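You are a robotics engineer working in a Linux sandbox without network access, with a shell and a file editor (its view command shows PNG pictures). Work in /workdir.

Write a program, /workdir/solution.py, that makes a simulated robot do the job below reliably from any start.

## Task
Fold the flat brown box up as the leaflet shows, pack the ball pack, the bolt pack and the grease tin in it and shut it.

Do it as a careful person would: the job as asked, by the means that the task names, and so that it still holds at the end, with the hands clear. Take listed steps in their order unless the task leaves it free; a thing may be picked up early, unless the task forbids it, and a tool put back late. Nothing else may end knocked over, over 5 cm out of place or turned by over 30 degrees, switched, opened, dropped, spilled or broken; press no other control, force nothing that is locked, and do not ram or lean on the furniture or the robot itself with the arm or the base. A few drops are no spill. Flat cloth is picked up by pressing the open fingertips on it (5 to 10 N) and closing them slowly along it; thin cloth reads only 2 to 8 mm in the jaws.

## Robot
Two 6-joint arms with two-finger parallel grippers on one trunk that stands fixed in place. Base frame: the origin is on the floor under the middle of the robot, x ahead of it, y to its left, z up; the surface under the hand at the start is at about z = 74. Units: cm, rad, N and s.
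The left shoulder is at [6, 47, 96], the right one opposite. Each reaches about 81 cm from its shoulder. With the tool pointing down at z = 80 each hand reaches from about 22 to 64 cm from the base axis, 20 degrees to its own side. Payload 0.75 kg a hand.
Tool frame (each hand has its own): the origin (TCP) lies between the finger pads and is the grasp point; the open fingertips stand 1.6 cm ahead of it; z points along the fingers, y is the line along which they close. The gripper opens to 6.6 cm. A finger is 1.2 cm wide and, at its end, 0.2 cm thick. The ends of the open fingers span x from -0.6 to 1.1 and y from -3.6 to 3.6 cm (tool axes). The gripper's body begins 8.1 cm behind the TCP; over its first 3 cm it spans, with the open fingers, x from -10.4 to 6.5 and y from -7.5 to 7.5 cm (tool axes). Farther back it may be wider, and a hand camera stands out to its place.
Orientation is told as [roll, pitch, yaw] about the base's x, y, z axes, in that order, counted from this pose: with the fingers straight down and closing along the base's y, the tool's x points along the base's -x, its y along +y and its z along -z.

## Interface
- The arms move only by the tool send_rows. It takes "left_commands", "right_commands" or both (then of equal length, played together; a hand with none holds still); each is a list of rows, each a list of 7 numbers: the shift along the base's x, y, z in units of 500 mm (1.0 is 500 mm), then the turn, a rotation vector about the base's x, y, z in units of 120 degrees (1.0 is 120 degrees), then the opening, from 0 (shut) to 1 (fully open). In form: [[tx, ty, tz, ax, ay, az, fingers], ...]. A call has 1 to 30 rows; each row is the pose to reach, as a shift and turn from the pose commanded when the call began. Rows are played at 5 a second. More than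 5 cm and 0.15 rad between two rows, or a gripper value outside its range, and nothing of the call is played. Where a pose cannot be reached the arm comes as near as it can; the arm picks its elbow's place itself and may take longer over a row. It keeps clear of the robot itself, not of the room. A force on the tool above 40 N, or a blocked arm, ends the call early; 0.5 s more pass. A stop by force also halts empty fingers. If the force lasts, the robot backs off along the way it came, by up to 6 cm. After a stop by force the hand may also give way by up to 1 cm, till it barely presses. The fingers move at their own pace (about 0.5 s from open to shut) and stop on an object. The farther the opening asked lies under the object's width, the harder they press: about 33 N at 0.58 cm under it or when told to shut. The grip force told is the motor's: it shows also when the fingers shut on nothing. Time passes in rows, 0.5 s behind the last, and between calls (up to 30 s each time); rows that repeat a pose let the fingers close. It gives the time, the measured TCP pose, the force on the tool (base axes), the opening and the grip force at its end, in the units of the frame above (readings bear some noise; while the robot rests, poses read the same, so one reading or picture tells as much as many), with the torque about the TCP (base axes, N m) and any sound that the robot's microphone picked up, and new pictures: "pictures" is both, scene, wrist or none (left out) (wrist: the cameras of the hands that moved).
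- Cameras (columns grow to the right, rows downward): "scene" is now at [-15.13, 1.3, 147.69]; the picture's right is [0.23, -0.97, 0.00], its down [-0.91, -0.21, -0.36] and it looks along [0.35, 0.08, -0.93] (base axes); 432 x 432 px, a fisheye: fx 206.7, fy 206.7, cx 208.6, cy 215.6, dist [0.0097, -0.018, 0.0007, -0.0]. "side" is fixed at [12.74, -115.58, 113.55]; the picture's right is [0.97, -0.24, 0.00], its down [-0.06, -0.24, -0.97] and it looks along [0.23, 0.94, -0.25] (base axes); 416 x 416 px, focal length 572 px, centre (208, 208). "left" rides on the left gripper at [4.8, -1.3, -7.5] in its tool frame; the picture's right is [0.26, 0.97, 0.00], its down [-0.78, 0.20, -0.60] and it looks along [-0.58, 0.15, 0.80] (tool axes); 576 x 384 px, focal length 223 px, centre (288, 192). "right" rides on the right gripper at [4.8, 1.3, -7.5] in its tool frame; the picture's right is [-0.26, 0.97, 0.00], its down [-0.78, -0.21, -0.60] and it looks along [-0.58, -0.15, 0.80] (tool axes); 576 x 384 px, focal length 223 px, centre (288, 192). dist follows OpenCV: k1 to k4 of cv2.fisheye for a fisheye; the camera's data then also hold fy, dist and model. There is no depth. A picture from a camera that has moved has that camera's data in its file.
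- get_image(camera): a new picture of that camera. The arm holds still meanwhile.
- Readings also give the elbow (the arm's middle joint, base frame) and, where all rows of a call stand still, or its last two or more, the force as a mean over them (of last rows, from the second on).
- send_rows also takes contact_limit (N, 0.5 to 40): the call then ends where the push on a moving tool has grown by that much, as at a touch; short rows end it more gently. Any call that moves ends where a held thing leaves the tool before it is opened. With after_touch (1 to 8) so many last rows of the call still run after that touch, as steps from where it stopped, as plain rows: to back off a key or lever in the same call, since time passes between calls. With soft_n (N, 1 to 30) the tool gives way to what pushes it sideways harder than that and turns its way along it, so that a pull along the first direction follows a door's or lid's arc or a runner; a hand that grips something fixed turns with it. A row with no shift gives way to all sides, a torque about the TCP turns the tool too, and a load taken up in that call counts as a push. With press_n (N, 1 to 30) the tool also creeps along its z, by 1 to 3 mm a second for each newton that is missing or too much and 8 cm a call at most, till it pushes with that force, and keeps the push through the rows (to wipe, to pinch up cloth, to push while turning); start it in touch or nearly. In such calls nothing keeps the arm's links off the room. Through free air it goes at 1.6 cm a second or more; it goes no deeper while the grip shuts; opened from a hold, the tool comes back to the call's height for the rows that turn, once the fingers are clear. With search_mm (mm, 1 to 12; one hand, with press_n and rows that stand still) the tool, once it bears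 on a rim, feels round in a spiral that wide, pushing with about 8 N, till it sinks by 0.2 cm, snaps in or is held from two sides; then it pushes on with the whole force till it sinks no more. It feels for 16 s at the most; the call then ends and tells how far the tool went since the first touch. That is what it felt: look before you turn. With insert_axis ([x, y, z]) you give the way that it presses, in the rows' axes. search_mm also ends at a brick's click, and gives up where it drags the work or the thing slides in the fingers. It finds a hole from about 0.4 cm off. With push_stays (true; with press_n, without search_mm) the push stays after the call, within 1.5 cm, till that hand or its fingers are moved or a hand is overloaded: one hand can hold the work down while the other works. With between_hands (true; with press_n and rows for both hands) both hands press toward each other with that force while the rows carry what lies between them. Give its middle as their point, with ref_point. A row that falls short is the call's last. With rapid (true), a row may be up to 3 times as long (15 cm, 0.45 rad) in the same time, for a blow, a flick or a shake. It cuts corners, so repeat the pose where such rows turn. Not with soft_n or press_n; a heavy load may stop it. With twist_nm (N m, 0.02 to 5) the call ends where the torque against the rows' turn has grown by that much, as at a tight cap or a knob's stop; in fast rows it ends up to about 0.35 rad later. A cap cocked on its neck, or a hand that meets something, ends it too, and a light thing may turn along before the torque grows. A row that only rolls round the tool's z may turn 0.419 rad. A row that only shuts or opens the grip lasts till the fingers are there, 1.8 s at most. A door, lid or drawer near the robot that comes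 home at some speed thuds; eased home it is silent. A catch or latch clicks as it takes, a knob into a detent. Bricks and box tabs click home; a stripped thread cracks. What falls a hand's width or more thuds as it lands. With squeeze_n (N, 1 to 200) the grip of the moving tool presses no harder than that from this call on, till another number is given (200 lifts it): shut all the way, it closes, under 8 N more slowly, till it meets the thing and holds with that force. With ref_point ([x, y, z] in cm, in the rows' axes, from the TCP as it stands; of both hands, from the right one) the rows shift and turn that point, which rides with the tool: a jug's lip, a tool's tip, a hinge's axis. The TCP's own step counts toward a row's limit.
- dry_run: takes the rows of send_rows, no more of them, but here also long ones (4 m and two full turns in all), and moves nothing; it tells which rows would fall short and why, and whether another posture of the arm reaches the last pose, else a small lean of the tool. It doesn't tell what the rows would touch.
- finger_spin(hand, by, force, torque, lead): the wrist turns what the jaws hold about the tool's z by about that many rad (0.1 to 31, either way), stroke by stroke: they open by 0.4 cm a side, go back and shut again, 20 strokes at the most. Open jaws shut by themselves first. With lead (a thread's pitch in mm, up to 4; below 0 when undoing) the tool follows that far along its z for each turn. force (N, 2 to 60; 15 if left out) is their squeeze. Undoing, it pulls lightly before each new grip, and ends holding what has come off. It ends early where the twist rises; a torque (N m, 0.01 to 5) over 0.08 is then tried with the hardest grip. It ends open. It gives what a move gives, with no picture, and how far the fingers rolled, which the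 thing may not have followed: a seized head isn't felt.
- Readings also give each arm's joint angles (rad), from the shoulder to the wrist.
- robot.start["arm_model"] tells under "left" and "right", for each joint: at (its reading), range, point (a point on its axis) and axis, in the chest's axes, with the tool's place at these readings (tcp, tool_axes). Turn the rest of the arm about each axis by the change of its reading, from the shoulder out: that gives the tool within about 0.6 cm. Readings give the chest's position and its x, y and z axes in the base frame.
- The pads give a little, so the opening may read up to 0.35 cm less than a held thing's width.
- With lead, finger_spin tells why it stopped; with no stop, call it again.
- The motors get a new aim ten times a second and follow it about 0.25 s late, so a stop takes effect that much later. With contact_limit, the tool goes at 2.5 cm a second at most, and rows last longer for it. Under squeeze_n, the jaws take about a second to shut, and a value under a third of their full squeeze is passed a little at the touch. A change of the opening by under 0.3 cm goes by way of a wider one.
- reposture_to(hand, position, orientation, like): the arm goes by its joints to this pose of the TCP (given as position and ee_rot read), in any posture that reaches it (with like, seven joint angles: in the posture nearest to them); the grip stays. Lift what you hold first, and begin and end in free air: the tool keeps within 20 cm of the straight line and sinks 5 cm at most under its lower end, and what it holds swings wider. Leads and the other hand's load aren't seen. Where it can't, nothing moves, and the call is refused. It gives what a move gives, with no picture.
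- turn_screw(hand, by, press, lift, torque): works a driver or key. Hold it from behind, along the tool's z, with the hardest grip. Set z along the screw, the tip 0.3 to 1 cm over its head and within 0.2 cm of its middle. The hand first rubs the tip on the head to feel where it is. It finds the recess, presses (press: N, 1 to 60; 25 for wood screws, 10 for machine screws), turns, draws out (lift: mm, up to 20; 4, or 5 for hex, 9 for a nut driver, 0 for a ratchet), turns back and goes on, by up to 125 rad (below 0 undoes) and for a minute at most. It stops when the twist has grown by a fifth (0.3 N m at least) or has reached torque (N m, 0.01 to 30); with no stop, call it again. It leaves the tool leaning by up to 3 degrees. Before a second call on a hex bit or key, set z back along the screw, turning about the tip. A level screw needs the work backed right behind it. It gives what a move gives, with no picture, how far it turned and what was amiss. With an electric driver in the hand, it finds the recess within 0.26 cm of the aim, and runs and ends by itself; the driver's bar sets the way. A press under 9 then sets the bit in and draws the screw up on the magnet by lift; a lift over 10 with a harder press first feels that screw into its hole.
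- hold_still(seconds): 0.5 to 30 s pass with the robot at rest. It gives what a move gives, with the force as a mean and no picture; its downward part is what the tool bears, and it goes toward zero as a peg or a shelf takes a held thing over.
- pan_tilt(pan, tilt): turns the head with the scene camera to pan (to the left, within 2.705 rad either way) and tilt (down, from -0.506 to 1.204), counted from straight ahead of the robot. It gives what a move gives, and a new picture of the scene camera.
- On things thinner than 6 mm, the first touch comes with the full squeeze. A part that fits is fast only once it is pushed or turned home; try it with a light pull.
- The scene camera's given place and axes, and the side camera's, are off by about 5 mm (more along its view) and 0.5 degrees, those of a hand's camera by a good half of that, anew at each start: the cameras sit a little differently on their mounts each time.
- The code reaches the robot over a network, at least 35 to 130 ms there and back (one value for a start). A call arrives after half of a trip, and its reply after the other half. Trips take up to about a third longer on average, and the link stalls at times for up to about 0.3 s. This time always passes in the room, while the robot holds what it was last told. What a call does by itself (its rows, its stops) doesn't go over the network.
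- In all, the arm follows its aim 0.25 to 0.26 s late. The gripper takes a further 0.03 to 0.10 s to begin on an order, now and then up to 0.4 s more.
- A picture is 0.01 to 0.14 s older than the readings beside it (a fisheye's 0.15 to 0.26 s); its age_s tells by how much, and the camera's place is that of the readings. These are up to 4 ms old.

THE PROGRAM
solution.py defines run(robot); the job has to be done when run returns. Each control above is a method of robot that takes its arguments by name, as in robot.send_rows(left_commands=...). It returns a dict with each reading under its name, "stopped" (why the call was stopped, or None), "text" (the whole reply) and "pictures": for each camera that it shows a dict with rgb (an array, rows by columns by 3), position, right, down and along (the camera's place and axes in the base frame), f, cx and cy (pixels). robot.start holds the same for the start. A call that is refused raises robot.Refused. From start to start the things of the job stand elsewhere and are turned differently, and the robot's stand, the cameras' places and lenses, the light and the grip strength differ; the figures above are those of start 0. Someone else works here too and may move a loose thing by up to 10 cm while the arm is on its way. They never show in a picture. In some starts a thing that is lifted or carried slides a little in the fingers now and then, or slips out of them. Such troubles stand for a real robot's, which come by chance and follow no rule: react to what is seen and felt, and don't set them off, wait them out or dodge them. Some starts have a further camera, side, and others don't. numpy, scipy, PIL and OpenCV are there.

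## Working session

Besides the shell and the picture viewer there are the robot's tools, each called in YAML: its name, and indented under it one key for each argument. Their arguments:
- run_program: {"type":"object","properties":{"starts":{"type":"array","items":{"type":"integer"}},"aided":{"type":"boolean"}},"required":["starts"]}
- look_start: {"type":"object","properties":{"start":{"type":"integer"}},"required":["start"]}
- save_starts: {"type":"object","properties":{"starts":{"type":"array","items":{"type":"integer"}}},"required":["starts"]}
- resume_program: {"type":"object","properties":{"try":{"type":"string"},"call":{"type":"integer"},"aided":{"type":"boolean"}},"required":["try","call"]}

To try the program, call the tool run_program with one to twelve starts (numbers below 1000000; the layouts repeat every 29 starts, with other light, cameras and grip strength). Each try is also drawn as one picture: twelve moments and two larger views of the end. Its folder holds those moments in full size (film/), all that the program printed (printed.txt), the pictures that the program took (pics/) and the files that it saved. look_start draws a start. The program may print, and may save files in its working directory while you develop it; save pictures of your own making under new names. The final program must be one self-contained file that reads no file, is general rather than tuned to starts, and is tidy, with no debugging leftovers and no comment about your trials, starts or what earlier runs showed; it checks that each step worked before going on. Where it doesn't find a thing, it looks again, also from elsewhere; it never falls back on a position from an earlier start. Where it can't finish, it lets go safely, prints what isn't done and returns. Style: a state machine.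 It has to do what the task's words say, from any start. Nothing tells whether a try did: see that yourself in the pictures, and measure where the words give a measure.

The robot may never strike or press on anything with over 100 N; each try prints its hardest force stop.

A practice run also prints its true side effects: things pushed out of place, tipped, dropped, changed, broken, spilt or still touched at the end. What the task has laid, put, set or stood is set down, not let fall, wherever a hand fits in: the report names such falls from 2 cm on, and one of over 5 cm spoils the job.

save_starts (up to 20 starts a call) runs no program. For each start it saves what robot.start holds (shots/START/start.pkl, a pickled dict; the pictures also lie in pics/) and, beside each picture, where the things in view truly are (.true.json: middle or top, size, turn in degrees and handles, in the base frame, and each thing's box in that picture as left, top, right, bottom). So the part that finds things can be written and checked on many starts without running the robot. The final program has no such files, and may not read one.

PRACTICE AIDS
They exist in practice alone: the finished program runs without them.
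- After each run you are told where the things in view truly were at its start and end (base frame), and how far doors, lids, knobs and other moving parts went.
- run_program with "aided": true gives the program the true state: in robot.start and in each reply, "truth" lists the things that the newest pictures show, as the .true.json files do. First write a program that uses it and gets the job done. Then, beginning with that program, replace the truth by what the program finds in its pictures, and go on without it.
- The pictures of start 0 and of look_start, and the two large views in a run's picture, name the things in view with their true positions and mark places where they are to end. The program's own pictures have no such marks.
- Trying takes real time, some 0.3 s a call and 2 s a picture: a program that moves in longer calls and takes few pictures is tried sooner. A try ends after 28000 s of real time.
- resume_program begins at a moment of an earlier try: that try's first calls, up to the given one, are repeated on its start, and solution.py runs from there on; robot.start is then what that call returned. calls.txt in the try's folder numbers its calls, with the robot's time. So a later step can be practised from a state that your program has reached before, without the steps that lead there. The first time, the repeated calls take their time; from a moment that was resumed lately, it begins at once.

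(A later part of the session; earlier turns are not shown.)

```bash
cd /workdir && cat src/e_items.py src/g_run.py && sed -n 1,250p src/f_job.py
```

```text
# ---------------------------------------------------------------- seeing the table and the things to pack

ITEM_HEIGHT, GRIP_HEIGHT = 2.0, 0.6
WITHIN_REACH = ((20, 65), (-7, 47))  # of the left hand, in x and y


class Item:
    """A thing to pack: its top is a rim of one colour round a white label."""

    def __init__(self, name, tint, size, label, berth):
        self.name, self.tint, self.size, self.label, self.berth = name, tint, vec(*size), vec(*label), vec(*berth, CARD)
        self.round = size[0] == size[1]
        self.centre, self.yaw = None, 0.0

    def template(self, cell, yaw):
        """Weights that reward colour on the rim and punish it on the label and round the thing."""
        steps = np.arange(-int(5 / cell), int(5 / cell) + 1) * cell
        local = np.stack(np.meshgrid(steps, steps, indexing="ij"), -1) @ turn(Z, yaw)[:2, :2]

        def beyond(size):
            return np.linalg.norm(local, axis=-1) - size[0] / 2 if self.round else (np.abs(local) - size / 2).max(-1)

        label, body = beyond(self.label), beyond(self.size)
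        parts = ((label > 0) & (body < 0), 1), ((label < 0) & (label > -1), -1), ((body > 1.0) & (body < 2.0), -0.9)
        return sum(weight * part / part.sum() for part, weight in parts).astype(np.float32)

    def find(self, camera, near=None, floor=0.0):
        """Searches the table or the box's floor, near a point or all over. Returns whether the thing shows there."""
        bounds, cell, enough = (WITHIN_REACH, 0.15, 0.26) if near is None else (near[:2, None] + (-6, 6), 0.1, 0.2)
        xs, ys = (np.arange(low - 5, high + 5, cell) for low, high in bounds)
        plan = camera.plan_view(xs, ys, TABLE + floor + ITEM_HEIGHT).astype(np.float32)
        logs = np.log(plan + 25)
        table = (plan.max(2) > 70) & (brownness(plan) < 0.3)
        if table.any():
            logs -= np.median(logs[table], 0)
        colour = np.clip(self.tint(*np.moveaxis(logs, 2, 0)), 0, None) * (plan.max(2) > 35)
        evidence = np.tanh(colour / 0.25).astype(np.float32)
        best = enough
        for yaw in [0] if self.round else np.arange(-90, 90, 4):
            template = self.template(cell, yaw)
            _, score, _, (column, row) = cv2.minMaxLoc(cv2.matchTemplate(evidence, template, cv2.TM_CCORR))
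            if score > best:
                best, self.yaw = score, float(yaw)
                self.centre = vec(xs[row + len(template) // 2], ys[column + len(template) // 2], TABLE + floor)
        return best > enough


def things_to_pack():
    return [Item("ball pack", lambda r, g, b: np.minimum(b - g, (b - r) / 2), (5.4, 3.8), (4.65, 3.1), (-3.0, 2.7)),
            Item("bolt pack", lambda r, g, b: g - np.maximum(r, b), (5.6, 3.4), (4.85, 2.75), (3.1, 2.7)),
            Item("grease tin", lambda r, g, b: (r - g - 1.5 * np.abs(g - b)) / 2, (5.4, 5.4), (3.8, 3.8), (0, -3.5))]


class Table:
    """The table's near and left edges, and where it is bare, from a picture of the scene."""

    CELL = 0.4

    def __init__(self, camera):
        self.xs, self.ys = np.arange(14, 70, self.CELL), np.arange(-2, 56, self.CELL)
        plan = cv2.GaussianBlur(camera.plan_view(self.xs, self.ys, TABLE).astype(np.float32), (0, 0), 0.8)
        plan /= np.median(plan[(self.xs > 33) & (self.xs < 58)][:, (self.ys > 18) & (self.ys < 32)])
        along_x, along_y = (np.abs(np.roll(plan, 2, k) - np.roll(plan, -2, k)).max(2) for k in (0, 1))
        self.left = self.first_edge(self.ys, np.percentile(along_y[(self.xs > 33) & (self.xs < 58)], 40, 0), self.ys > 25)
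        stretch = (self.ys > self.left - 24) & (self.ys < self.left - 2)
        self.near = self.first_edge(self.xs[::-1], np.percentile(along_x[:, stretch], 40, 1)[::-1], self.xs[::-1] < 38)
        self.room = cv2.distanceTransform((np.hypot(along_x, along_y) < 0.25).astype(np.uint8), cv2.DIST_L2, 5) * self.CELL

    @staticmethod
    def first_edge(places, steps, allowed):
        for k in np.flatnonzero(allowed[:-4]):
            if steps[k] > 0.07 and steps[k] == steps[k:k + 4].max():
                return places[k]
        raise Trouble("an edge of the table doesn't show")

    def bare_spots(self, radius):
        """Points of the table that have nothing within that radius."""
        x, y = np.meshgrid(self.xs, self.ys, indexing="ij")
        bare = (self.room > radius) & (x > self.near + radius) & (y < self.left - radius)
        return np.c_[x[bare], y[bare], np.full(bare.sum(), TABLE)]


# ---------------------------------------------------------------- the state machine

TRIES = 4


def states_of(job):
    """The states in their order, each with its action and the state to go back to when it fails."""
    actions = {
        "find the box": job.survey,
        "clear the way": job.make_room,
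        "fold up the far side": partial(job.raise_side, 1),
        "fold up the near side": partial(job.raise_side, -1),
        "fold in the back ears": job.fold_back_ears,
        "clear the way again": job.make_room,
        "fold in the front ears": job.fold_front_ears,
        "fold up the front wall": job.raise_front,
        "roll the front wall over the ears": job.roll_over,
        "lock its tabs": job.lock_tabs,
        "fold the far wing": partial(job.fold_wing, 1),
        "fold the near wing": partial(job.fold_wing, -1),
        "fold the flap": job.fold_flap,
        "raise the lid": job.raise_lid,
        **{f"pack the {item.name}": partial(job.pack, item) for item in job.items},
        "tip the lid over": job.tip_lid,
        "tuck in the wings": job.tuck_wings,
        "tuck in the flap": job.tuck_flap,
        "press the lid shut": job.press_shut,
        "take the hands away": partial(job.park, *HANDS),
    }
    back_to = {"lock its tabs": "roll the front wall over the ears", "tuck in the wings": "tip the lid over",
               "press the lid shut": "tuck in the flap"}
    return {state: (action, back_to.get(state, state)) for state, action in actions.items()}


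def run(robot):
    job = Job(robot)
    states, failures = states_of(job), Counter()
    order = [*states, "done"]
    state, lost = order[0], False
    while state != "done":
        action, fallback = states[state]
        try:
            if lost and state != order[0]:
                job.find_again()
            action()
            state, lost = order[order.index(state) + 1], False
        except (Trouble, robot.Refused) as trouble:
            print(f"Trouble in '{state}': {trouble}")
            failures[state] += 1
            with suppress(robot.Refused):
                job.let_go()
            if failures[state] == TRIES:
                print("Not done:", ", ".join(order[order.index(state):-2]))
                return
            state, lost = fallback, True
    print("The box is folded, packed and shut.")
# ---------------------------------------------------------------- the job

TUCK = 4.28  # depth of the wings and the flap
WINGS = ("far wing", "near wing")
ON_FRONT_WALL, ON_FLOOR = (0, 10.5, 25), (0, 2, 15)  # where the left hand presses to slide the card, and its lean
OVER_WALL = 7.3  # how high things are carried into the box
SHUT_PLACE = (37.5, -4, 0)  # where both hands reach round the box to shut it
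LID_STANDS = [{"back wall": back, "lid": lid, **dict.fromkeys(WINGS, 88 if lid > 40 else 60)}
              for back, lid in ((40, 3), (45, 17), (60, 22), (85, 25), (90, 50), (90, 62), (90, 75), (90, 90))]
HOLD = 22  # N with which one hand pins the card while the other folds it


def finger(point, rotation, outward, width=OPEN):
    """Where the middle of the tips has to be so that the finger on the outward side has its lowest corner at this point."""
    across = rotation[:, 1] * np.sign(rotation[:, 1] @ outward)
    return point - across * width / 2 + Z * 0.52 * abs(rotation[2, 0])


def other(hand):
    return HANDS[hand == "left"]


class Hinge:
    """A panel, the place on its crease where a hand works, and how that hand is held."""

    def __init__(self, rig, hand, point, out, width, rotation, jaws=OPEN):
        self.rig, self.hand, self.point, self.out, self.width = rig, hand, vec(*point, 0), out, width
        self.rotation, self.jaws = rotation, jaws

    def with_hand(self, rotation, jaws=OPEN):
        return Hinge(self.rig, self.hand, self.point[:2], self.out, self.width, rotation, jaws)

    def at(self, reach, height, inward=0, down=0):
        """The outer finger, so far out from the crease and so high, pushing inward and down."""
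        tip = finger(self.point + reach * self.out + height * Z, self.rotation, self.out, self.jaws)
        return self.rig.at(tip, self.rotation, self.jaws, -inward * self.out - down * Z)

    def arc(self, degrees, radius, squeeze=0, lift=0, drop=0):
        """The outer finger on the panel at that angle, pushing toward the crease and round it."""
        (reach, height), (cos, sin) = polar(radius, degrees), polar(1, degrees)
        return self.at(reach, height - drop, squeeze * cos + lift * sin, squeeze * sin - lift * cos)

    def angle(self):
        """How far round the crease the outer finger has come."""
        offset = self.rig.tip(self.hand) - finger(self.point + CARD / 2 * Z, self.rotation, self.out, self.jaws)
        return np.degrees(np.arctan2(offset[2], offset @ self.out))


class Job:
    def __init__(self, robot):
        self.robot, self.rig = robot, Rig(robot)
        self.box, self.arms = self.rig.box, self.rig.arms
        self.items, self.table, self.carried = things_to_pack(), None, None

    # -------------------------------------------------------- finding things

    def park(self, *hands):
        self.rig.move({hand: [Goal(vec(36, 34 * self.arms[hand].side - 4, 96), hand_axes(-45 * self.arms[hand].side), OPEN)]
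                       for hand in hands}, rest=1, free=True)

    def search(self, turns, stands=({},)):
        """Searches for the box with the head's camera, from one direction after another."""
        self.park(*HANDS)
        for pan, tilt in ((-0.1, 1.0), (-0.4, 0.8), (0.2, 1.2)):
            scene = View("scene", self.robot.pan_tilt(pan=pan, tilt=tilt)["pictures"]["scene"], self.arms)
            if self.box.search(scene, turns, stands):
                self.box.update(scene)
                return scene
        raise Trouble("the box doesn't show")

    def survey(self):
        """Finds the flat box and the table's edges, and learns how the hands' cameras sit."""
        rig, scene, unknown = self.rig, self.search(np.arange(-180, 180, 4)), set(HANDS)
        for n, (left, right) in enumerate((((-2, 17, 16), (0, -16, 16)), ((-3, 11, 8), (5, -12, 8)))):
            rig.move({"left": [rig.at(left, hand_axes(-90 * n, 10 + 15 * n))], "right": [rig.at(right, hand_axes(-90 * n, -15 * n))]},
                     rest=1, free=True)
            for hand in HANDS:
                view = rig.view(hand)
                if hand in unknown and self.box.find_mount(view):
                    unknown.remove(hand)
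                require(self.box.update(view) >= 0, "the box isn't where it was")
        self.table = Table(self.box.camera(scene)[0])

    def find_again(self):
        raised = self.box.angle("back wall") > 20
        self.search(np.arange(-60, 61, 4), LID_STANDS if raised else [{}])
        offsets = {"left": (-2, 17, 20 if raised else 15), "right": (0, -18, 24 if raised else 15)}
        self.rig.move({hand: [Goal(self.box.origin + offsets[hand], hand_axes(0, 20 * arm.side), OPEN)] for hand, arm in self.arms.items()},
                      rest=1, free=True)
        self.rig.look(*HANDS)

    def let_go(self):
        """Puts back what is being carried, and draws both hands out and up."""
        if self.carried and self.arms["left"].width > 2.5:
            with suppress(Trouble):
                self.carry(self.carried, self.carried.centre, self.arms["left"].present().rotation, OVER_WALL)
        self.carried = None
        for hand, arm in self.arms.items():
            start, width = arm.present(), min(arm.width + 2, OPEN)
            drawn = start.tip - 3 * start.rotation[:, 2] + Z
            raised = vec(*drawn[:2], max(drawn[2], TABLE + 9))
            clear = vec(drawn[0] - 2, drawn[1] + 4 * arm.side, max(drawn[2], TABLE + 16))
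            for path in ([(start.tip, start.width)] * 2 + [(start.tip, width)] * 3, [(drawn, width), (raised, width)], [(clear, width)]):
                with suppress(Trouble):
                    self.rig.move({hand: [Goal(tip, start.rotation, jaws) for tip, jaws in path]}, rest=1, free=len(path) == 1, squeeze_n=200)

    def find_items(self, items):
        """Looks over the table from one place after another till all of them have shown."""
        missing = list(items)
        for x, y, yaw in ((42, 28, -90), (42, 15, -90), (30, 22, 0), (44, 22, 0), (36, 36, -90), (50, 30, -45), (36, 5, -45)):
            self.rig.move({"left": [Goal(vec(x, y, TABLE + 21), hand_axes(yaw, 15 * (y < 10)), 0)]}, rest=1, free=True)
            camera = self.box.camera(self.rig.view("left"))[0]
            missing = [item for item in missing if not item.find(camera)]
            if not missing:
                return
        raise Trouble(f"the {missing[0].name} doesn't show")

    # -------------------------------------------------------- moving the things to pack

    def grip_for(self, item):
        """The left hand's yaw and lean for a thing, and whether it then grips the long way."""
        options = []
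        for yaw in np.arange(-90, 1, 15) if item.round else (item.yaw + 125 + vec(0, 90)) % 180 - 125:
            lengthwise = not item.round and abs((yaw - item.yaw + 45) % 180 - 45) > 45
            for lean in range(0, 40, 5):
                reach = self.arms["left"].reach(item.centre, item_axes(yaw, lean))
                options.append((20 * max(reach - 57.5, 0) + lean + 30 * lengthwise + abs(yaw + 90) / 50, yaw, lean, lengthwise))
        return min(options)[1:]

    def pick(self, item):
        """Grips a thing where it is seen from close above. Returns the hand's lean, and whether it grips the long way."""
        rig, arm = self.rig, self.arms["left"]
        for _ in range(5):
            aimed, (yaw, lean, lengthwise) = item.centre, self.grip_for(item)
            rotation = item_axes(yaw, lean)
            rig.move({"left": [Goal(aimed + height * Z, rotation, OPEN) for height in (9, 4.5)]}, rest=1, free=True)
            if not item.find(self.box.camera(rig.view("left"))[0], aimed):
                self.find_items([item])
                continue
            twist = 0 if item.round else (item.yaw - yaw + 90 * lengthwise + 90) % 180 - 90
            if np.linalg.norm(item.centre - aimed) > 1 or abs(twist) > 12:
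                continue
            rotation = item_axes(yaw + twist, lean)
            rig.move({"left": [Goal(item.centre + height * Z, rotation, OPEN) for height in (2.8, GRIP_HEIGHT)]}, step=1.2, rest=1)
            if arm.true_tip()[0][2] < TABLE + 1.4:
                rig.grip("left", 0)
                if abs(arm.width - item.size[int(not lengthwise)] + 0.15) < 0.5:
                    self.carried = item
                    return lean, lengthwise
                rig.grip("left", OPEN)
            rig.rise("left", 5)
        raise Trouble(f"the {item.name} couldn't be gripped")

    def carry(self, item, place, rotation, height):
        """Takes what the left hand grips to that place, at that height, and sets it down."""
        rig, arm = self.rig, self.arms["left"]
        start, held = arm.present(), arm.width
        over = vec(*place[:2], TABLE + GRIP_HEIGHT + height)
        rig.move({"left": [Goal(vec(*start.tip[:2], over[2]), start.rotation, 0), Goal(over, rotation, 0)]}, step=2, rest=1, free=True, laden=True)
        require(abs(arm.width - held) < 1, f"the {item.name} slipped")
        rig.move({"left": [Goal(place + (GRIP_HEIGHT + above) * Z, rotation, 0, -down * Z) for above, down in ((1, 0), (0, 0), (0, 3))]}, step=1, rest=1)
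        rig.grip("left", min(held + 1.4, OPEN))
        rig.rise("left", height + 2)
        item.centre, self.carried = place, None

    def set_aside(self, item):
        """Moves a thing to the nearest bare spot that is clear of the card and easy to reach."""
        spots = self.table.bare_spots(4.2)
        require(len(spots), "the table has no bare spot")
        lean, lengthwise = self.pick(item)
        gaps = np.min([np.linalg.norm(spots - near.centre, axis=1) for near in self.items if near is not item], 0)
        faults = np.maximum([INNER_END + 8 - spots[:, 1], 8.5 - gaps, spots[:, 0] - 54], 0).sum(0)
        best = (np.linalg.norm(spots - item.centre, axis=1) + 20 * faults).argmin()
        self.carry(item, spots[best], item_axes(0 if lengthwise else -90, lean), 3.5)
        item.yaw = 90.0

    def make_room(self):
        for _ in range(4):
            self.find_items(self.items)
            in_way = [item for item in self.items if item.centre[1] < INNER_END + 6.5 and item.centre[0] < self.work_place()[0] + 19]
            if not in_way:
                return
            for item in sorted(in_way, key=lambda item: -item.centre[1]):
                self.set_aside(item)
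        raise Trouble("the things to pack are still in the way")

    def is_packed(self, item):
        return (np.abs((item.centre - self.box.origin) @ self.box.axes) < (SIDE_X - 1, END_Y - 1, 1)).all()

    def pack(self, item):
        for _ in range(4):
            self.find_items([item])
            if self.is_packed(item):
                return
            _, lean, lengthwise = self.grip_for(item)
            if lengthwise or lean > 15:
                self.set_aside(item)
                continue
            self.rig.look("left")
            lean, lengthwise = self.pick(item)
            place = self.box.origin + self.box.axes @ item.berth
            if lengthwise or lean > 20:
                place = item.centre
            self.carry(item, place, self.box.axes @ item_axes(-90 * (not lengthwise), lean), OVER_WALL)
            if item.find(self.box.camera(self.rig.view("left"))[0], place, CARD) and self.is_packed(item):
                return
        raise Trouble(f"the {item.name} isn't in the box")

    # -------------------------------------------------------- holding and sliding the card

    def work_place(self, reach=SIDE_X + WALL, y=-5.5):
        """Where the card's near edge, so far from the box's middle, lies either well on the table or well over its edge."""
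        return vec(reach + (25.75 if self.table.near > 27.2 else max(25.75, self.table.near + 2.1)), y, TABLE)

    def bearing(self, hand, down, sideways=(0, 0, 0)):
        """The hand stays where it is and pushes so."""
        goal = self.arms[hand].present()
        return Goal(goal.tip, goal.rotation, goal.width, self.box.axes @ sideways - down * Z)

    def pin(self, spots, force):
        """Pins the card to the table with both open fingertips of each hand; a spot is x, y and the hand's lean."""
        def over(heights, parts):
            return {hand: [self.rig.at((x, y, CARD + 0.52 * abs(np.sin(np.radians(lean))) + height), hand_axes(-90, lean), OPEN, -part * force * Z)
                           for height, part in zip(heights, parts)] for hand, (x, y, lean) in spots.items()}

        self.rig.move(over((8.5, 1.5), (0, 0)), rest=1, free=True)
        self.rig.look(*spots)
        self.rig.move(over((0.7, 0, 0, 0), (0, 0, 0.4, 1)), step=0.8)

    def slide(self, left, place):
        """Slides the card under both hands' fingertips till it lies square at that place; the left hand presses at that spot."""
        rig = self.rig
        for slack in (1.4, 1, 1, 1.4, 2):
            offset, yaw = place - self.box.origin, np.degrees(self.box.x[2])
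            if (np.abs([*offset[:2], yaw]) < slack * vec(0.7, 1.3, 3)).all():
                return
            self.pin({"left": left, "right": (0, -20, -10)}, 8)
            origin, paths = self.box.origin, {}
            for hand, arm in self.arms.items():
                start, turns = arm.present(), [turn(Z, -k / 4 * yaw) for k in range(5)]
                tips = [origin + k / 4 * offset + rotation @ (start.tip - origin) for k, rotation in enumerate(turns)]
                drag = start.push + 2.5 * unit(tips[-1] - tips[0])
                paths[hand] = [Goal(tip, rotation @ start.rotation, OPEN, drag) for tip, rotation in zip(tips, turns)]
            rig.move(paths, step=1.2, rest=1)
            self.box.x[Tracker.PLACE] = *place[:2], 0
            rig.rise(*HANDS, 8)
            rig.look(*HANDS, "scene", shift=1.2, degrees=4)
        raise Trouble("the box doesn't slide into place")

    # -------------------------------------------------------- folding
```

```bash
cd /workdir && sed -n 250,612p src/f_job.py
```

```text
    # -------------------------------------------------------- folding

    def pry(self, hinge, squeeze, drop):
        """Sets a fingertip on the table beside a panel, presses it against the edge and lifts. Returns how far the tip ends off its arc."""
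        rig, hand, holder, edge = self.rig, hinge.hand, other(hinge.hand), hinge.width
        rig.move({hand: [hinge.at(edge + 0.8, 3), hinge.at(edge + 0.6, 1.2)]}, step=1.5, rest=1, free=True)
        rig.look(hand)
        path = [hinge.at(edge + 0.55, 0.3), hinge.at(edge + 0.55, 0, 0, 2), hinge.at(edge + 0.55, 0, 0, 5), hinge.at(edge + 0.5, 0, 4, 4),
                hinge.at(edge, 0, 5, 4), hinge.at(edge, 0, squeeze, 5), hinge.at(edge, 0, squeeze + 1, 3)]
        plain, braced = self.bearing(holder, HOLD), self.bearing(holder, HOLD, 0.5 * squeeze * hinge.out)
        rig.move({hand: path, holder: [plain] * 5 + [braced]}, step=0.6)
        lifts = [hinge.arc(degrees, edge, squeeze, min(degrees / 2, 2 + degrees / 8), drop * min(degrees / 14, 1)) for degrees in range(0, 35, 2)]
        rig.move({hand: lifts})
        arm = self.arms[hand]
        return np.linalg.norm(arm.true_tip()[0] - arm.goal.tip)

    def lift_edge(self, crease, hinge):
        """Pries a flat panel up a little, lets it settle, then gets the fingertip under it and lifts it halfway."""
        hand, edge, holder, ajar = hinge.hand, hinge.width, other(hinge.hand), False
        for _ in range(7):
            miss = self.pry(hinge, *((8, 0.6) if ajar else (13, 0)))
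            held = miss < 1.15 or miss < 2.7 and self.box.favours({crease: 42}, {crease: 2}, self.rig.view(hand)) > 0.45
            if held and ajar:
                onward = [hinge.arc(degrees, edge, squeeze, 4, 0.7) for degrees, squeeze in ((43, 5), (58, 2))]
                self.rig.move({hand: onward, holder: [self.bearing(holder, HOLD)]}, step=0.6)
                return
            self.rig.move({hand: [hinge.arc(33, edge, 4, 2), hinge.at(edge + 0.8, 3.5)], holder: [self.bearing(holder, HOLD)]}, step=0.8)
            self.box.expect(crease, 9 if held else 5, 4)
            ajar = held
        raise Trouble(f"the {crease} can't be pried up")

    def press_over(self, hinge, peak, leave):
        """Pushes a lifted panel on to the peak angle, holds it there to take its set, and eases it back."""
        rig, hand, holder, radius = self.rig, hinge.hand, other(hinge.hand), hinge.width - 1.2
        angles, force, short = np.linspace(75, peak, 6), peak / 22, []
        rig.move({hand: [hinge.arc(degrees, radius, 0, degrees / 22, -CARD) for degrees in angles], holder: [self.bearing(holder, HOLD)]},
                 step=1.2, rest=1)
        while sum(degrees < 2.5 for degrees in short) < 7 and len(short) < 16:
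            short.append(peak - hinge.angle())
            force = np.clip(force + np.clip(0.45 * short[-1], -3, 4), 0, 22)
            rig.move({hand: [hinge.arc(peak, radius, 0, force, -CARD)]}, rest=4)
        rig.move({hand: [hinge.arc(degrees, radius, drop=-CARD) for degrees in angles[-2::-1]] + leave}, step=1.5, rest=1, free=True)

    def confirm(self, hand, folded, unfolded):
        """Checks in a hand's picture that the creases stand near the folded angles and not near the others."""
        view = self.rig.view(hand)
        share = self.box.favours(folded, unfolded, view)
        for crease, degrees in (folded if share > 0.65 else unfolded).items():
            self.box.expect(crease, degrees, 7)
        self.box.loosen(0.3, 1)
        self.box.update(view)
        require(share > 0.65, f"the {next(iter(folded))} isn't up")

    def raise_side(self, s):
        side = END_NAMES[s] + " side"
        self.slide(ON_FRONT_WALL, self.work_place())
        hinge = Hinge(self.rig, "right", (s * SIDE_X, -5.5), s * X, WALL, hand_axes(-90, -16 - 4 * s, 7 * s))
        self.rig.move({"right": [self.rig.at((4 * s, -14, 9), hinge.rotation), hinge.at(WALL + 0.8, 8)]})
        self.pin({"left": (-2.5 * s, 0.2, 33)}, HOLD)
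        self.lift_edge(side, hinge)
        self.press_over(hinge, 152, [hinge.at(2, 4), hinge.at(4, 9)])
        ears = [END_NAMES[s] + " front ear", END_NAMES[s] + " back ear"]
        self.confirm("right", {side: 89, **dict.fromkeys(ears, -20)}, {side: 12, **dict.fromkeys(ears, 0)})
        self.rig.rise("left", 8)

    def fold_ear(self, hand, s):
        """Pinches an ear from above and turns it well past square about its crease."""
        rig, end = self.rig, self.arms[hand].side
        side, ear = END_NAMES[s] + " side", END_NAMES[s] + (" front ear" if end > 0 else " back ear")

        def on_ear(wall, fold, width, height=3.4):
            tilt, swing = turn(Y, s * (90 - wall)), turn(Z, s * end * fold)
            return rig.at(vec(s * SIDE_X, end * SIDE_Y, CARD / 2) + tilt @ swing @ vec(0, end * 3.6, height),
                          tilt @ swing @ hand_axes(-90 * s * end), width)

        if self.box.angle(ear) > 75:
            return
        rig.move({hand: [on_ear(self.box.angle(side), -8, 5.5, height) for height in (9, 6.5)]}, rest=1, free=True)
        rig.look(hand)
        wall, fold = self.box.angle(side), max(self.box.angle(ear), -8)
        rig.move({hand: [on_ear(wall, fold, 5.5)]}, step=1.2, rest=1, free=True)
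        rig.grip(hand, 0)
        require(self.arms[hand].width > 0.1, f"the {ear} wasn't caught")
        rig.move({hand: [on_ear(wall + part * (87 - wall), fold + part * (145 - fold), 0) for part in np.linspace(0.1, 1, 10)]}, rest=1)
        self.box.expect(ear, 40, 20)
        rig.wait(7)
        require(self.arms[hand].width > 0.1, f"the {ear} slipped")
        rig.move({hand: [on_ear(87 + part * (wall - 87), 145 - 60 * part, 0) for part in np.linspace(0.2, 1, 5)]})
        rig.grip(hand, 2.5)
        rig.move({hand: [on_ear(wall, 85, 2.5, 9)]}, rest=1, free=True)
        self.box.expect(ear, 84, 5)

    def fold_back_ears(self):
        self.pin({"left": (0, 16, 25)}, 12)
        for s in (-1, 1):
            self.fold_ear("right", s)
        self.rig.rise("left", 8)
        self.rig.move({"right": [self.rig.at((0, -20, 10), hand_axes(-90, -10))]})

    def fold_front_ears(self):
        self.slide(ON_FRONT_WALL, vec(37.5, 1, TABLE))
        self.pin({"right": (0, -16, -10)}, 12)
        for s in (1, -1):
            self.fold_ear("left", s)
        self.rig.look("left")
        self.rig.rise("right", 9)

    def raise_front(self):
        """Pries up the inner wall, which opens a way under the front wall, and stands that against the ears."""
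        rig = self.rig
        inner = Hinge(rig, "left", (0, 13.8), Y, INNER_END - 13.8, hand_axes(0, 10))
        front = Hinge(rig, "left", (0, END_Y), Y, WALL, hand_axes(0, 25))
        rig.move({"left": [rig.at((0, 14, 10), inner.rotation), inner.at(inner.width + 0.8, 8)]})
        self.pin({"right": (0, -3.3, -15)}, HOLD)
        self.lift_edge("wall top", inner)
        path = [front.at(7, 2), front.at(5.3, 0.6, 2), front.arc(14, 4.5, 1, 3, 0.3)] + [front.arc(degrees, 4.3, 0, 4) for degrees in (30, 45, 60, 75, 86)]
        rig.move({"left": path}, step=1, rest=1)
        rig.wait(8)
        rig.move({"left": [front.arc(65, 4.3), front.at(5.5, 3.5), front.at(5.5, 11)]}, step=1.5, rest=1, free=True)
        self.confirm("left", {"front wall": 51, "wall top": 6, "inner wall": 15}, {"front wall": 3, "wall top": 6, "inner wall": 15})

    def roll_over(self):
        """One finger turns the inner wall over the ears while the other backs the front wall."""
        rig, box = self.rig, self.box

        def upper(front, over):
            return box.point("inner wall", vec(0, 17.3, -CARD / 2), {"front wall": front, "wall top": over / 2, "inner wall": over / 2})

        def lower(front, height):
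            return box.point("front wall", vec(0, END_Y + height, -CARD / 2), {"front wall": front})

        def leaning(tip):
            rotation = hand_axes(0, 55)
            return rig.at(tip + 2.5 * rotation[:, 1], rotation, 5)

        def backing(front, gap=0):
            rotation = hand_axes(0, 55)
            return rig.at(lower(front, 3.4) + gap * Y - OPEN / 2 * rotation[:, 1], rotation)

        def spanning(front, over, height):
            high, low = upper(front, over), lower(front, height)
            lean = np.degrees(np.arctan2(high[2] - low[2], low[1] - high[1]))
            return rig.at((high + low) / 2, hand_axes(0, lean), np.linalg.norm(high - low), -3 * polar(1, over)[1] * Z)

        if not self.arms["right"].goal.push.any():
            self.pin({"right": (0, -3.3, -15)}, HOLD)
        if box.angle("wall top") + box.angle("inner wall") < 60:
            path = [leaning(upper(51, 24) + 2 * Y), leaning(upper(62, 30)), leaning(upper(76, 40)), spanning(86, 58, 3.9)]
        else:
            path = [backing(45, 2.5), backing(50), backing(65), backing(80)]
        rig.move({"left": [Goal(path[0].tip + 2 * Y + 5 * Z, path[0].rotation, path[0].width), path[0]]}, step=2, rest=1, free=True)
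        rig.move({"left": path[1:]}, step=1, rest=1)
        for crease in ("front wall", "wall top", "inner wall"):
            box.expect(crease, 58, 10)
        rig.move({"left": [spanning(86, 75, 3.6), spanning(86, 90, 3.3), spanning(86, 112, 2.9)]}, step=0.6, rest=1)
        rig.move({"right": [self.bearing("right", 0), rig.at((0, -3.3, 7.5), hand_axes(-90, -15)), rig.at((0, -14, 10), hand_axes(-90, -15))]}, free=True)
        rig.move({"left": [spanning(87, 135, 2.5)]}, step=0.6, rest=1)

    def lock_tabs(self):
        """Pinches the inner wall upright, wipes it down so that its tabs enter their slots, and presses them home from above."""
        rig, arm = self.rig, self.arms["left"]

        def astride(inner, outer, height, width=None, down=0):
            return rig.at((0, (inner + outer) / 2, height), hand_axes(0), outer - inner if width is None else width, -down * Z)

        def on_top(height, down=0):
            return rig.at((0, 7.75, height), hand_axes(-90), 0, -down * Z)

        rig.move({"left": [astride(5.0, 8.45, height) for height in (2.3, 1.6, 1.0)]}, step=0.8, rest=1)
        for _ in range(6):
            rig.move({"left": [astride(8.35 - part * arm.width, 8.35, 1.0) for part in (0.75, 0.55)] + [astride(7.3, 8.3, 1.0, 0)]}, rest=3)
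            if arm.width < 1.1:
                break
            rig.move({"left": [astride(7.6 - arm.width, 8.45, height) for height in (1.0, 1.0, 0.7)]}, rest=2)
        require(arm.width < 1.1, "the inner wall doesn't go upright")
        rig.move({"left": [astride(7.3, 8.3, 1.1 - down / 30, 0, down) for down in (0, 0, 0, 4, 8, 12, 16, 16, 16, 16, 8, 0)]}, squeeze_n=7)
        rig.move({"left": [astride(7.0, 8.6, 1.0), astride(5.5, 10.5, 1.0)]}, rest=1, squeeze_n=200)
        rig.move({"left": [astride(5.5, 10.5, 8), on_top(8.5), on_top(6.5)]}, rest=1, free=True)
        rig.move({"left": [on_top(5.6, down) for down in (0, 5, 10, 15, 20, 20, 20, 10, 0)]}, step=0.5)
        rig.rise("left", 5)
        require(rig.clicks, "the tabs didn't click home")
        for crease in ("front wall", "wall top", "inner wall", "far side", "near side", "far front ear", "near front ear"):
            self.box.expect(crease, 89.5, 1)
        rig.look("left", shift=0.6, degrees=2)

    def fold_wing(self, s):
        wing = END_NAMES[s] + " wing"
        self.slide(ON_FLOOR, self.work_place(LID_X + TUCK, 11))
        hinge = Hinge(self.rig, "right", (s * LID_X, -25), s * X, TUCK, hand_axes(-90, -16 - 4 * s, 7 * s))
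        pressing = hinge.with_hand(hand_axes(-90, -36, 7 * s))
        self.rig.move({"right": [self.rig.at((4 * s, -33, 9), hinge.rotation), hinge.at(TUCK + 0.8, 8)]})
        self.pin({"left": (-1.3 * s, -18.6, 28)}, HOLD)
        self.lift_edge(wing, hinge)
        self.press_over(pressing, 100, [pressing.at(4, 3), hinge.at(6, 9)])
        self.confirm("right", {wing: 60}, {wing: 8})
        self.rig.rise("left", 8)

    def fold_flap(self):
        hinge = Hinge(self.rig, "right", (3.5, FLAP_Y), -Y, TUCK, hand_axes(0, -17))
        pressing = hinge.with_hand(hand_axes(0, -35), 3)
        self.rig.move({"right": [hinge.at(TUCK + 5, 9)]})
        self.pin({"left": (-0.8, -20, 36)}, HOLD)
        self.lift_edge("flap", hinge)
        self.press_over(pressing, 142, [pressing.at(2, 3), hinge.at(8, 9)])
        self.confirm("right", {"flap": 85}, {"flap": 12})
        self.rig.rise("left", 10)

    def raise_lid(self):
        """Lifts the lid by its flap till a finger fits under it, then pushes it up till the back wall stands against its ears."""
        rig, box = self.rig, self.box
        self.slide(ON_FLOOR, vec(37.5, 5, TABLE))
        hinge = Hinge(rig, "right", (0, -END_Y), -Y, -FLAP_Y - END_Y + CARD / 2, hand_axes(0, -35))

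        def on_flap(back, width, above=0, pull=0):
            lid = box.angle("lid") * (1 - pull / 7)
            return rig.at(box.point("flap", vec(0, FLAP_Y - 2.2, 0), {"back wall": back, "lid": lid}) + above * Z,
                          hand_axes(0, box.angle("flap") - 90 + 0.8 * back + lid), width, vec(0, *polar(pull, 180 - back)))

        def under_lid(degrees):
            return hinge.at(*np.subtract(polar(hinge.width, degrees), polar(2, max(degrees, 55))), 1.5 * polar(1, degrees)[1])

        holding = [rig.at((0, 2, CARD + height), hand_axes(0, 12), 0, -down * Z) for height, down in ((9, 0), (1.5, 0), (0, 0), (0, 14))]
        rig.move({"left": holding[:2], "right": [on_flap(box.angle("back wall"), 4, above) for above in (9, 4)]}, rest=1, free=True)
        rig.look("right")
        start = box.angle("back wall")
        rig.move({"left": holding[2:], "right": [on_flap(start, 4)]}, step=1, rest=1)
        rig.grip("right", 0)
        require(self.arms["right"].width > 0.1, "the flap wasn't caught")
        rig.move({"right": [on_flap(back, 0, 0, min(2 * k, 7)) for k, back in enumerate(np.linspace(start, 34, 10))]}, step=1, rest=15)
        box.expect("lid", box.angle("lid") / 2, 3)
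        rig.move({"right": [on_flap(back, 0, 0, pull) for back, pull in ((29, 5), (24, 3), (20, 1), (16, 0), (12, 0))]}, step=1)
        rig.grip("right", 4)
        rig.move({"right": [on_flap(12, 4, 5), hinge.at(hinge.width + 3, 12), hinge.at(hinge.width + 1.5, 0.8)]}, rest=1, free=True)
        rig.move({"right": [under_lid(degrees) for degrees in range(7, 50, 6)]}, step=1.5, rest=1)
        rig.move({"right": [under_lid(degrees) for degrees in range(54, 97, 6)]}, step=1.5, rest=1)
        rig.wait(6)
        rig.move({"right": [under_lid(degrees) for degrees in range(90, 49, -10)] + [hinge.at(17, 15), hinge.at(22, 18)]}, step=2, rest=1, free=True)
        self.confirm("right", {"back wall": 39, "lid": 2}, {"back wall": 4, "lid": 0})
        rig.rise("left", 10)

    # -------------------------------------------------------- shutting

    def on_lid(self, back, lid, along, lean, across=0, away=0, down=0):
        """The right hand's open fingertips on the outside of the lid, so far along it."""
        point = self.box.point("lid", vec(across, LID_Y - along, -CARD - away), {"back wall": back, "lid": lid})
        return self.rig.at(point, hand_axes(-90, lean), OPEN, -down * Z)

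    def bracing(self, gap=0.0, height=2.5):
        """The left hand's open fingertips before the front wall."""
        return self.rig.at((0, END_Y + 0.6 + gap, height), hand_axes(-90, 35))

    def see_lid(self, back, lid, **others):
        for crease, (degrees, spread) in {"back wall": back, "lid": lid, **others}.items():
            self.box.expect(crease, degrees, spread)
        self.rig.look(*HANDS, shift=0.7, degrees=2)
        return self.box.angle("back wall"), self.box.angle("lid")

    def place_box(self):
        """Takes the open box by its front wall to where it is shut."""
        rig = self.rig

        def astride(height, width):
            return rig.at((0, 7.8, height), hand_axes(0, 3), width)

        rig.move({"left": [astride(12, 4), astride(7.5, 4)]}, rest=1, free=True)
        rig.look("left")
        rig.move({"left": [astride(3.3, 4)]}, step=1.2, rest=1)
        rig.grip("left", 0)
        require(self.arms["left"].width > 0.5, "the front wall wasn't caught")
        self.box.x[Tracker.PLACE] = SHUT_PLACE
        rig.move({"left": [astride(3.3, 0)]}, step=1.5, rest=1)
        rig.grip("left", 4)
        rig.move({"left": [astride(8.5, 4)]}, step=2)

    def tip_lid(self):
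        """Pushes the lid forward till it leans over the box, while the left hand keeps the box from sliding."""
        rig, box = self.rig, self.box
        if box.angle("back wall") < 70:
            self.place_box()
        rig.move({"left": [self.bracing(3, 9), self.bracing(2)]}, rest=1, free=True)
        back, lid = self.see_lid((box.angle("back wall"), 4), (box.angle("lid"), 4))
        stages = [stage for stage in ((40, 2, 13.3), (55, 7, 13.3), (70, 11, 13), (80, 13, 12), (88, 16, 11), (90, 31, 10))
                  if stage[0] + stage[1] > back + lid] or [(back, lid, 10)]
        rig.move({"left": [self.bracing()],
                  "right": [self.on_lid(back, lid, stages[0][2] + beyond, lean, 7.5, away) for beyond, lean, away in ((9.5, -50, 1), (6, -58, 4), (0, -58, 3))]},
                 rest=1, free=True)
        rig.move({"right": [self.on_lid(*stage, -58, 7.5) for stage in stages]}, step=1.5, rest=10, free=True)
        box.expect("back wall", 90, 2)
        box.expect("lid", stages[-1][1] - 2, 3)

    def wings_inside(self, *views):
        return all(self.box.favours({wing: 88}, {wing: 45}, *views) > 0.35 for wing in WINGS)

    def tuck_wings(self):
        """Both hands pinch the wings in and take the lid down by them till they are inside the side walls."""
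        rig, box = self.rig, self.box

        def on_wing(s, lid, fold, depth):
            wing = END_NAMES[s] + " wing"
            return box.point(wing, vec(s * (LID_X + depth), LID_Y - 10, -CARD / 2), {"lid": lid, wing: fold})

        def spanning(lid, fold, push=0):
            drop = polar(3.1, fold)[1] + 0.35 + min(push, 4) / 7
            tilt = turn(vec(0, *polar(1, 90 - lid)), np.degrees(np.arcsin(drop / OPEN)))
            return rig.at(on_wing(1, lid, fold, 3.1) - OPEN / 2 * tilt @ X, tilt @ hand_axes(-90, -60), OPEN, -push * X)

        def poking(lid, fold, push=0, away=0):
            return rig.at(on_wing(-1, lid, fold, 3.4) + vec(-0.43 - 0.6 * away, 0, away), hand_axes(0, 10, -34), 0, push * X)

        def pinch(*stages):
            """Returns how much farther apart the hands end than they should."""
            rig.move({"right": [spanning(*stage) for stage in stages], "left": [poking(*stage) for stage in stages]}, step=0.5, rest=1)
            return sum(-arm.side * (arm.true_tip()[0] - arm.goal.tip) @ box.axes[:, 0] for arm in self.arms.values())

        around = [self.bracing(3, 9), rig.at((-12, 14, 16), hand_axes(-45, 8, -3), 0)]
        rig.move({"left": around + [poking(box.angle("lid"), 40, 0, away) for away in (4, 1.5)]}, rest=1, free=True)
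        start = self.see_lid((90, 2), (box.angle("lid"), 4))[1]
        lid = min(start, 30)
        gap = pinch((start, 40), (start, 56), (start, 70, 2), (lid, 85, 3), (lid, 108, 4))
        for push in (4, 6.5, 9, 12):
            if push > 4:
                gap = pinch((lid, 108, push))
            if gap < 0.45:
                break
        require(gap < 0.45, "the wings don't fold in")
        gap = pinch(*[(lid, 108, push) for lid in (34, 40, 50, 60)])
        rig.move({"right": [spanning(59, 85), self.on_lid(90, 56, 9.5, -52, 7.5, 0.5)],
                  "left": [poking(59, 85), poking(56, 60, 0, 2)]}, step=1, rest=1, free=True)
        self.see_lid((89, 2), (54, 5), **dict.fromkeys(WINGS, (88, 2)))
        views = [rig.view("right")]
        rig.move({"left": [poking(56, 60, 0, 6)] + around[::-1] + [self.bracing(2), self.bracing()]}, rest=1, free=True)
        require(gap < 1.1 and self.wings_inside(*views, rig.view("left"), rig.view("scene")), "the wings aren't inside the side walls")

    def tuck_flap(self):
        """Takes the lid down to the front wall, and on while the left hand holds its flap in."""
        rig, box = self.rig, self.box

        def on_flap(lid, fold, depth, push=0, away=0):
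            point = box.point("flap", vec(0, FLAP_Y - depth, -CARD / 2), {"back wall": 90, "lid": lid, "flap": fold})
            return rig.at(point + vec(0, 0.35 + away, 0.3 * away), hand_axes(-90, 50), OPEN, -push * Y)

        start = box.angle("lid")
        rig.move({"right": [self.on_lid(90, start, 10, -45, 5, 1), self.on_lid(90, start, 11.5, -38, 0, 1)]}, step=2, rest=1, free=True)
        rig.move({"right": [self.on_lid(90, lid, 11.5, -35, down=down) for lid, down in ((start, 0), (max(start, 60), 2), (67, 3))]}, step=0.8, rest=1)
        rig.move({"left": [self.bracing(2.5, 4), on_flap(66, 80, 3, 0, 2.5), on_flap(66, 80, 3, 0, 1)]}, step=2.5, rest=1, free=True)
        lid = self.see_lid((90, 1), (66, 3))[1]
        rig.move({"left": [on_flap(lid, 85, 3), on_flap(lid, 106, 3, 2)]}, step=0.5, rest=1)
        stages = ((73, 2.8), (80, 1.9))
        rig.move({"left": [on_flap(lid, 106, depth, 2) for lid, depth in stages],
                  "right": [self.on_lid(90, lid, 11.5, -35, down=4) for lid, _ in stages]}, step=0.5, rest=2)
        require(rig.tip("right")[2] < WALL + 3.2, "the flap doesn't go inside the front wall")
        box.expect("lid", 82, 3)
        rig.move({"left": [on_flap(80, 90, 1.5, 0, 3), self.bracing(2.5), self.bracing(0.1)]}, step=1.5, rest=1, free=True)

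    def press_shut(self):
        rig = self.rig
        rig.move({"right": [self.on_lid(90, lid, 11.5, -30, down=down) for lid, down in ((85, 4), (90, 5), (91, 6))]}, step=0.6, rest=1)
        rig.wait(10)
        rig.move({"right": [self.on_lid(90, 90, 11.5, -30, away=away) for away in (0, 1.5, 9)],
                  "left": [self.bracing(0.1), self.bracing(2), self.bracing(4, 11)]}, rest=1, free=True)
        self.see_lid((89, 3), (89, 4), flap=(88, 2))
        share = self.box.favours({"lid": 91}, {"lid": 72}, rig.view("left"), rig.view("right"))
        require(share > 0.65, "the lid doesn't stay shut")
```

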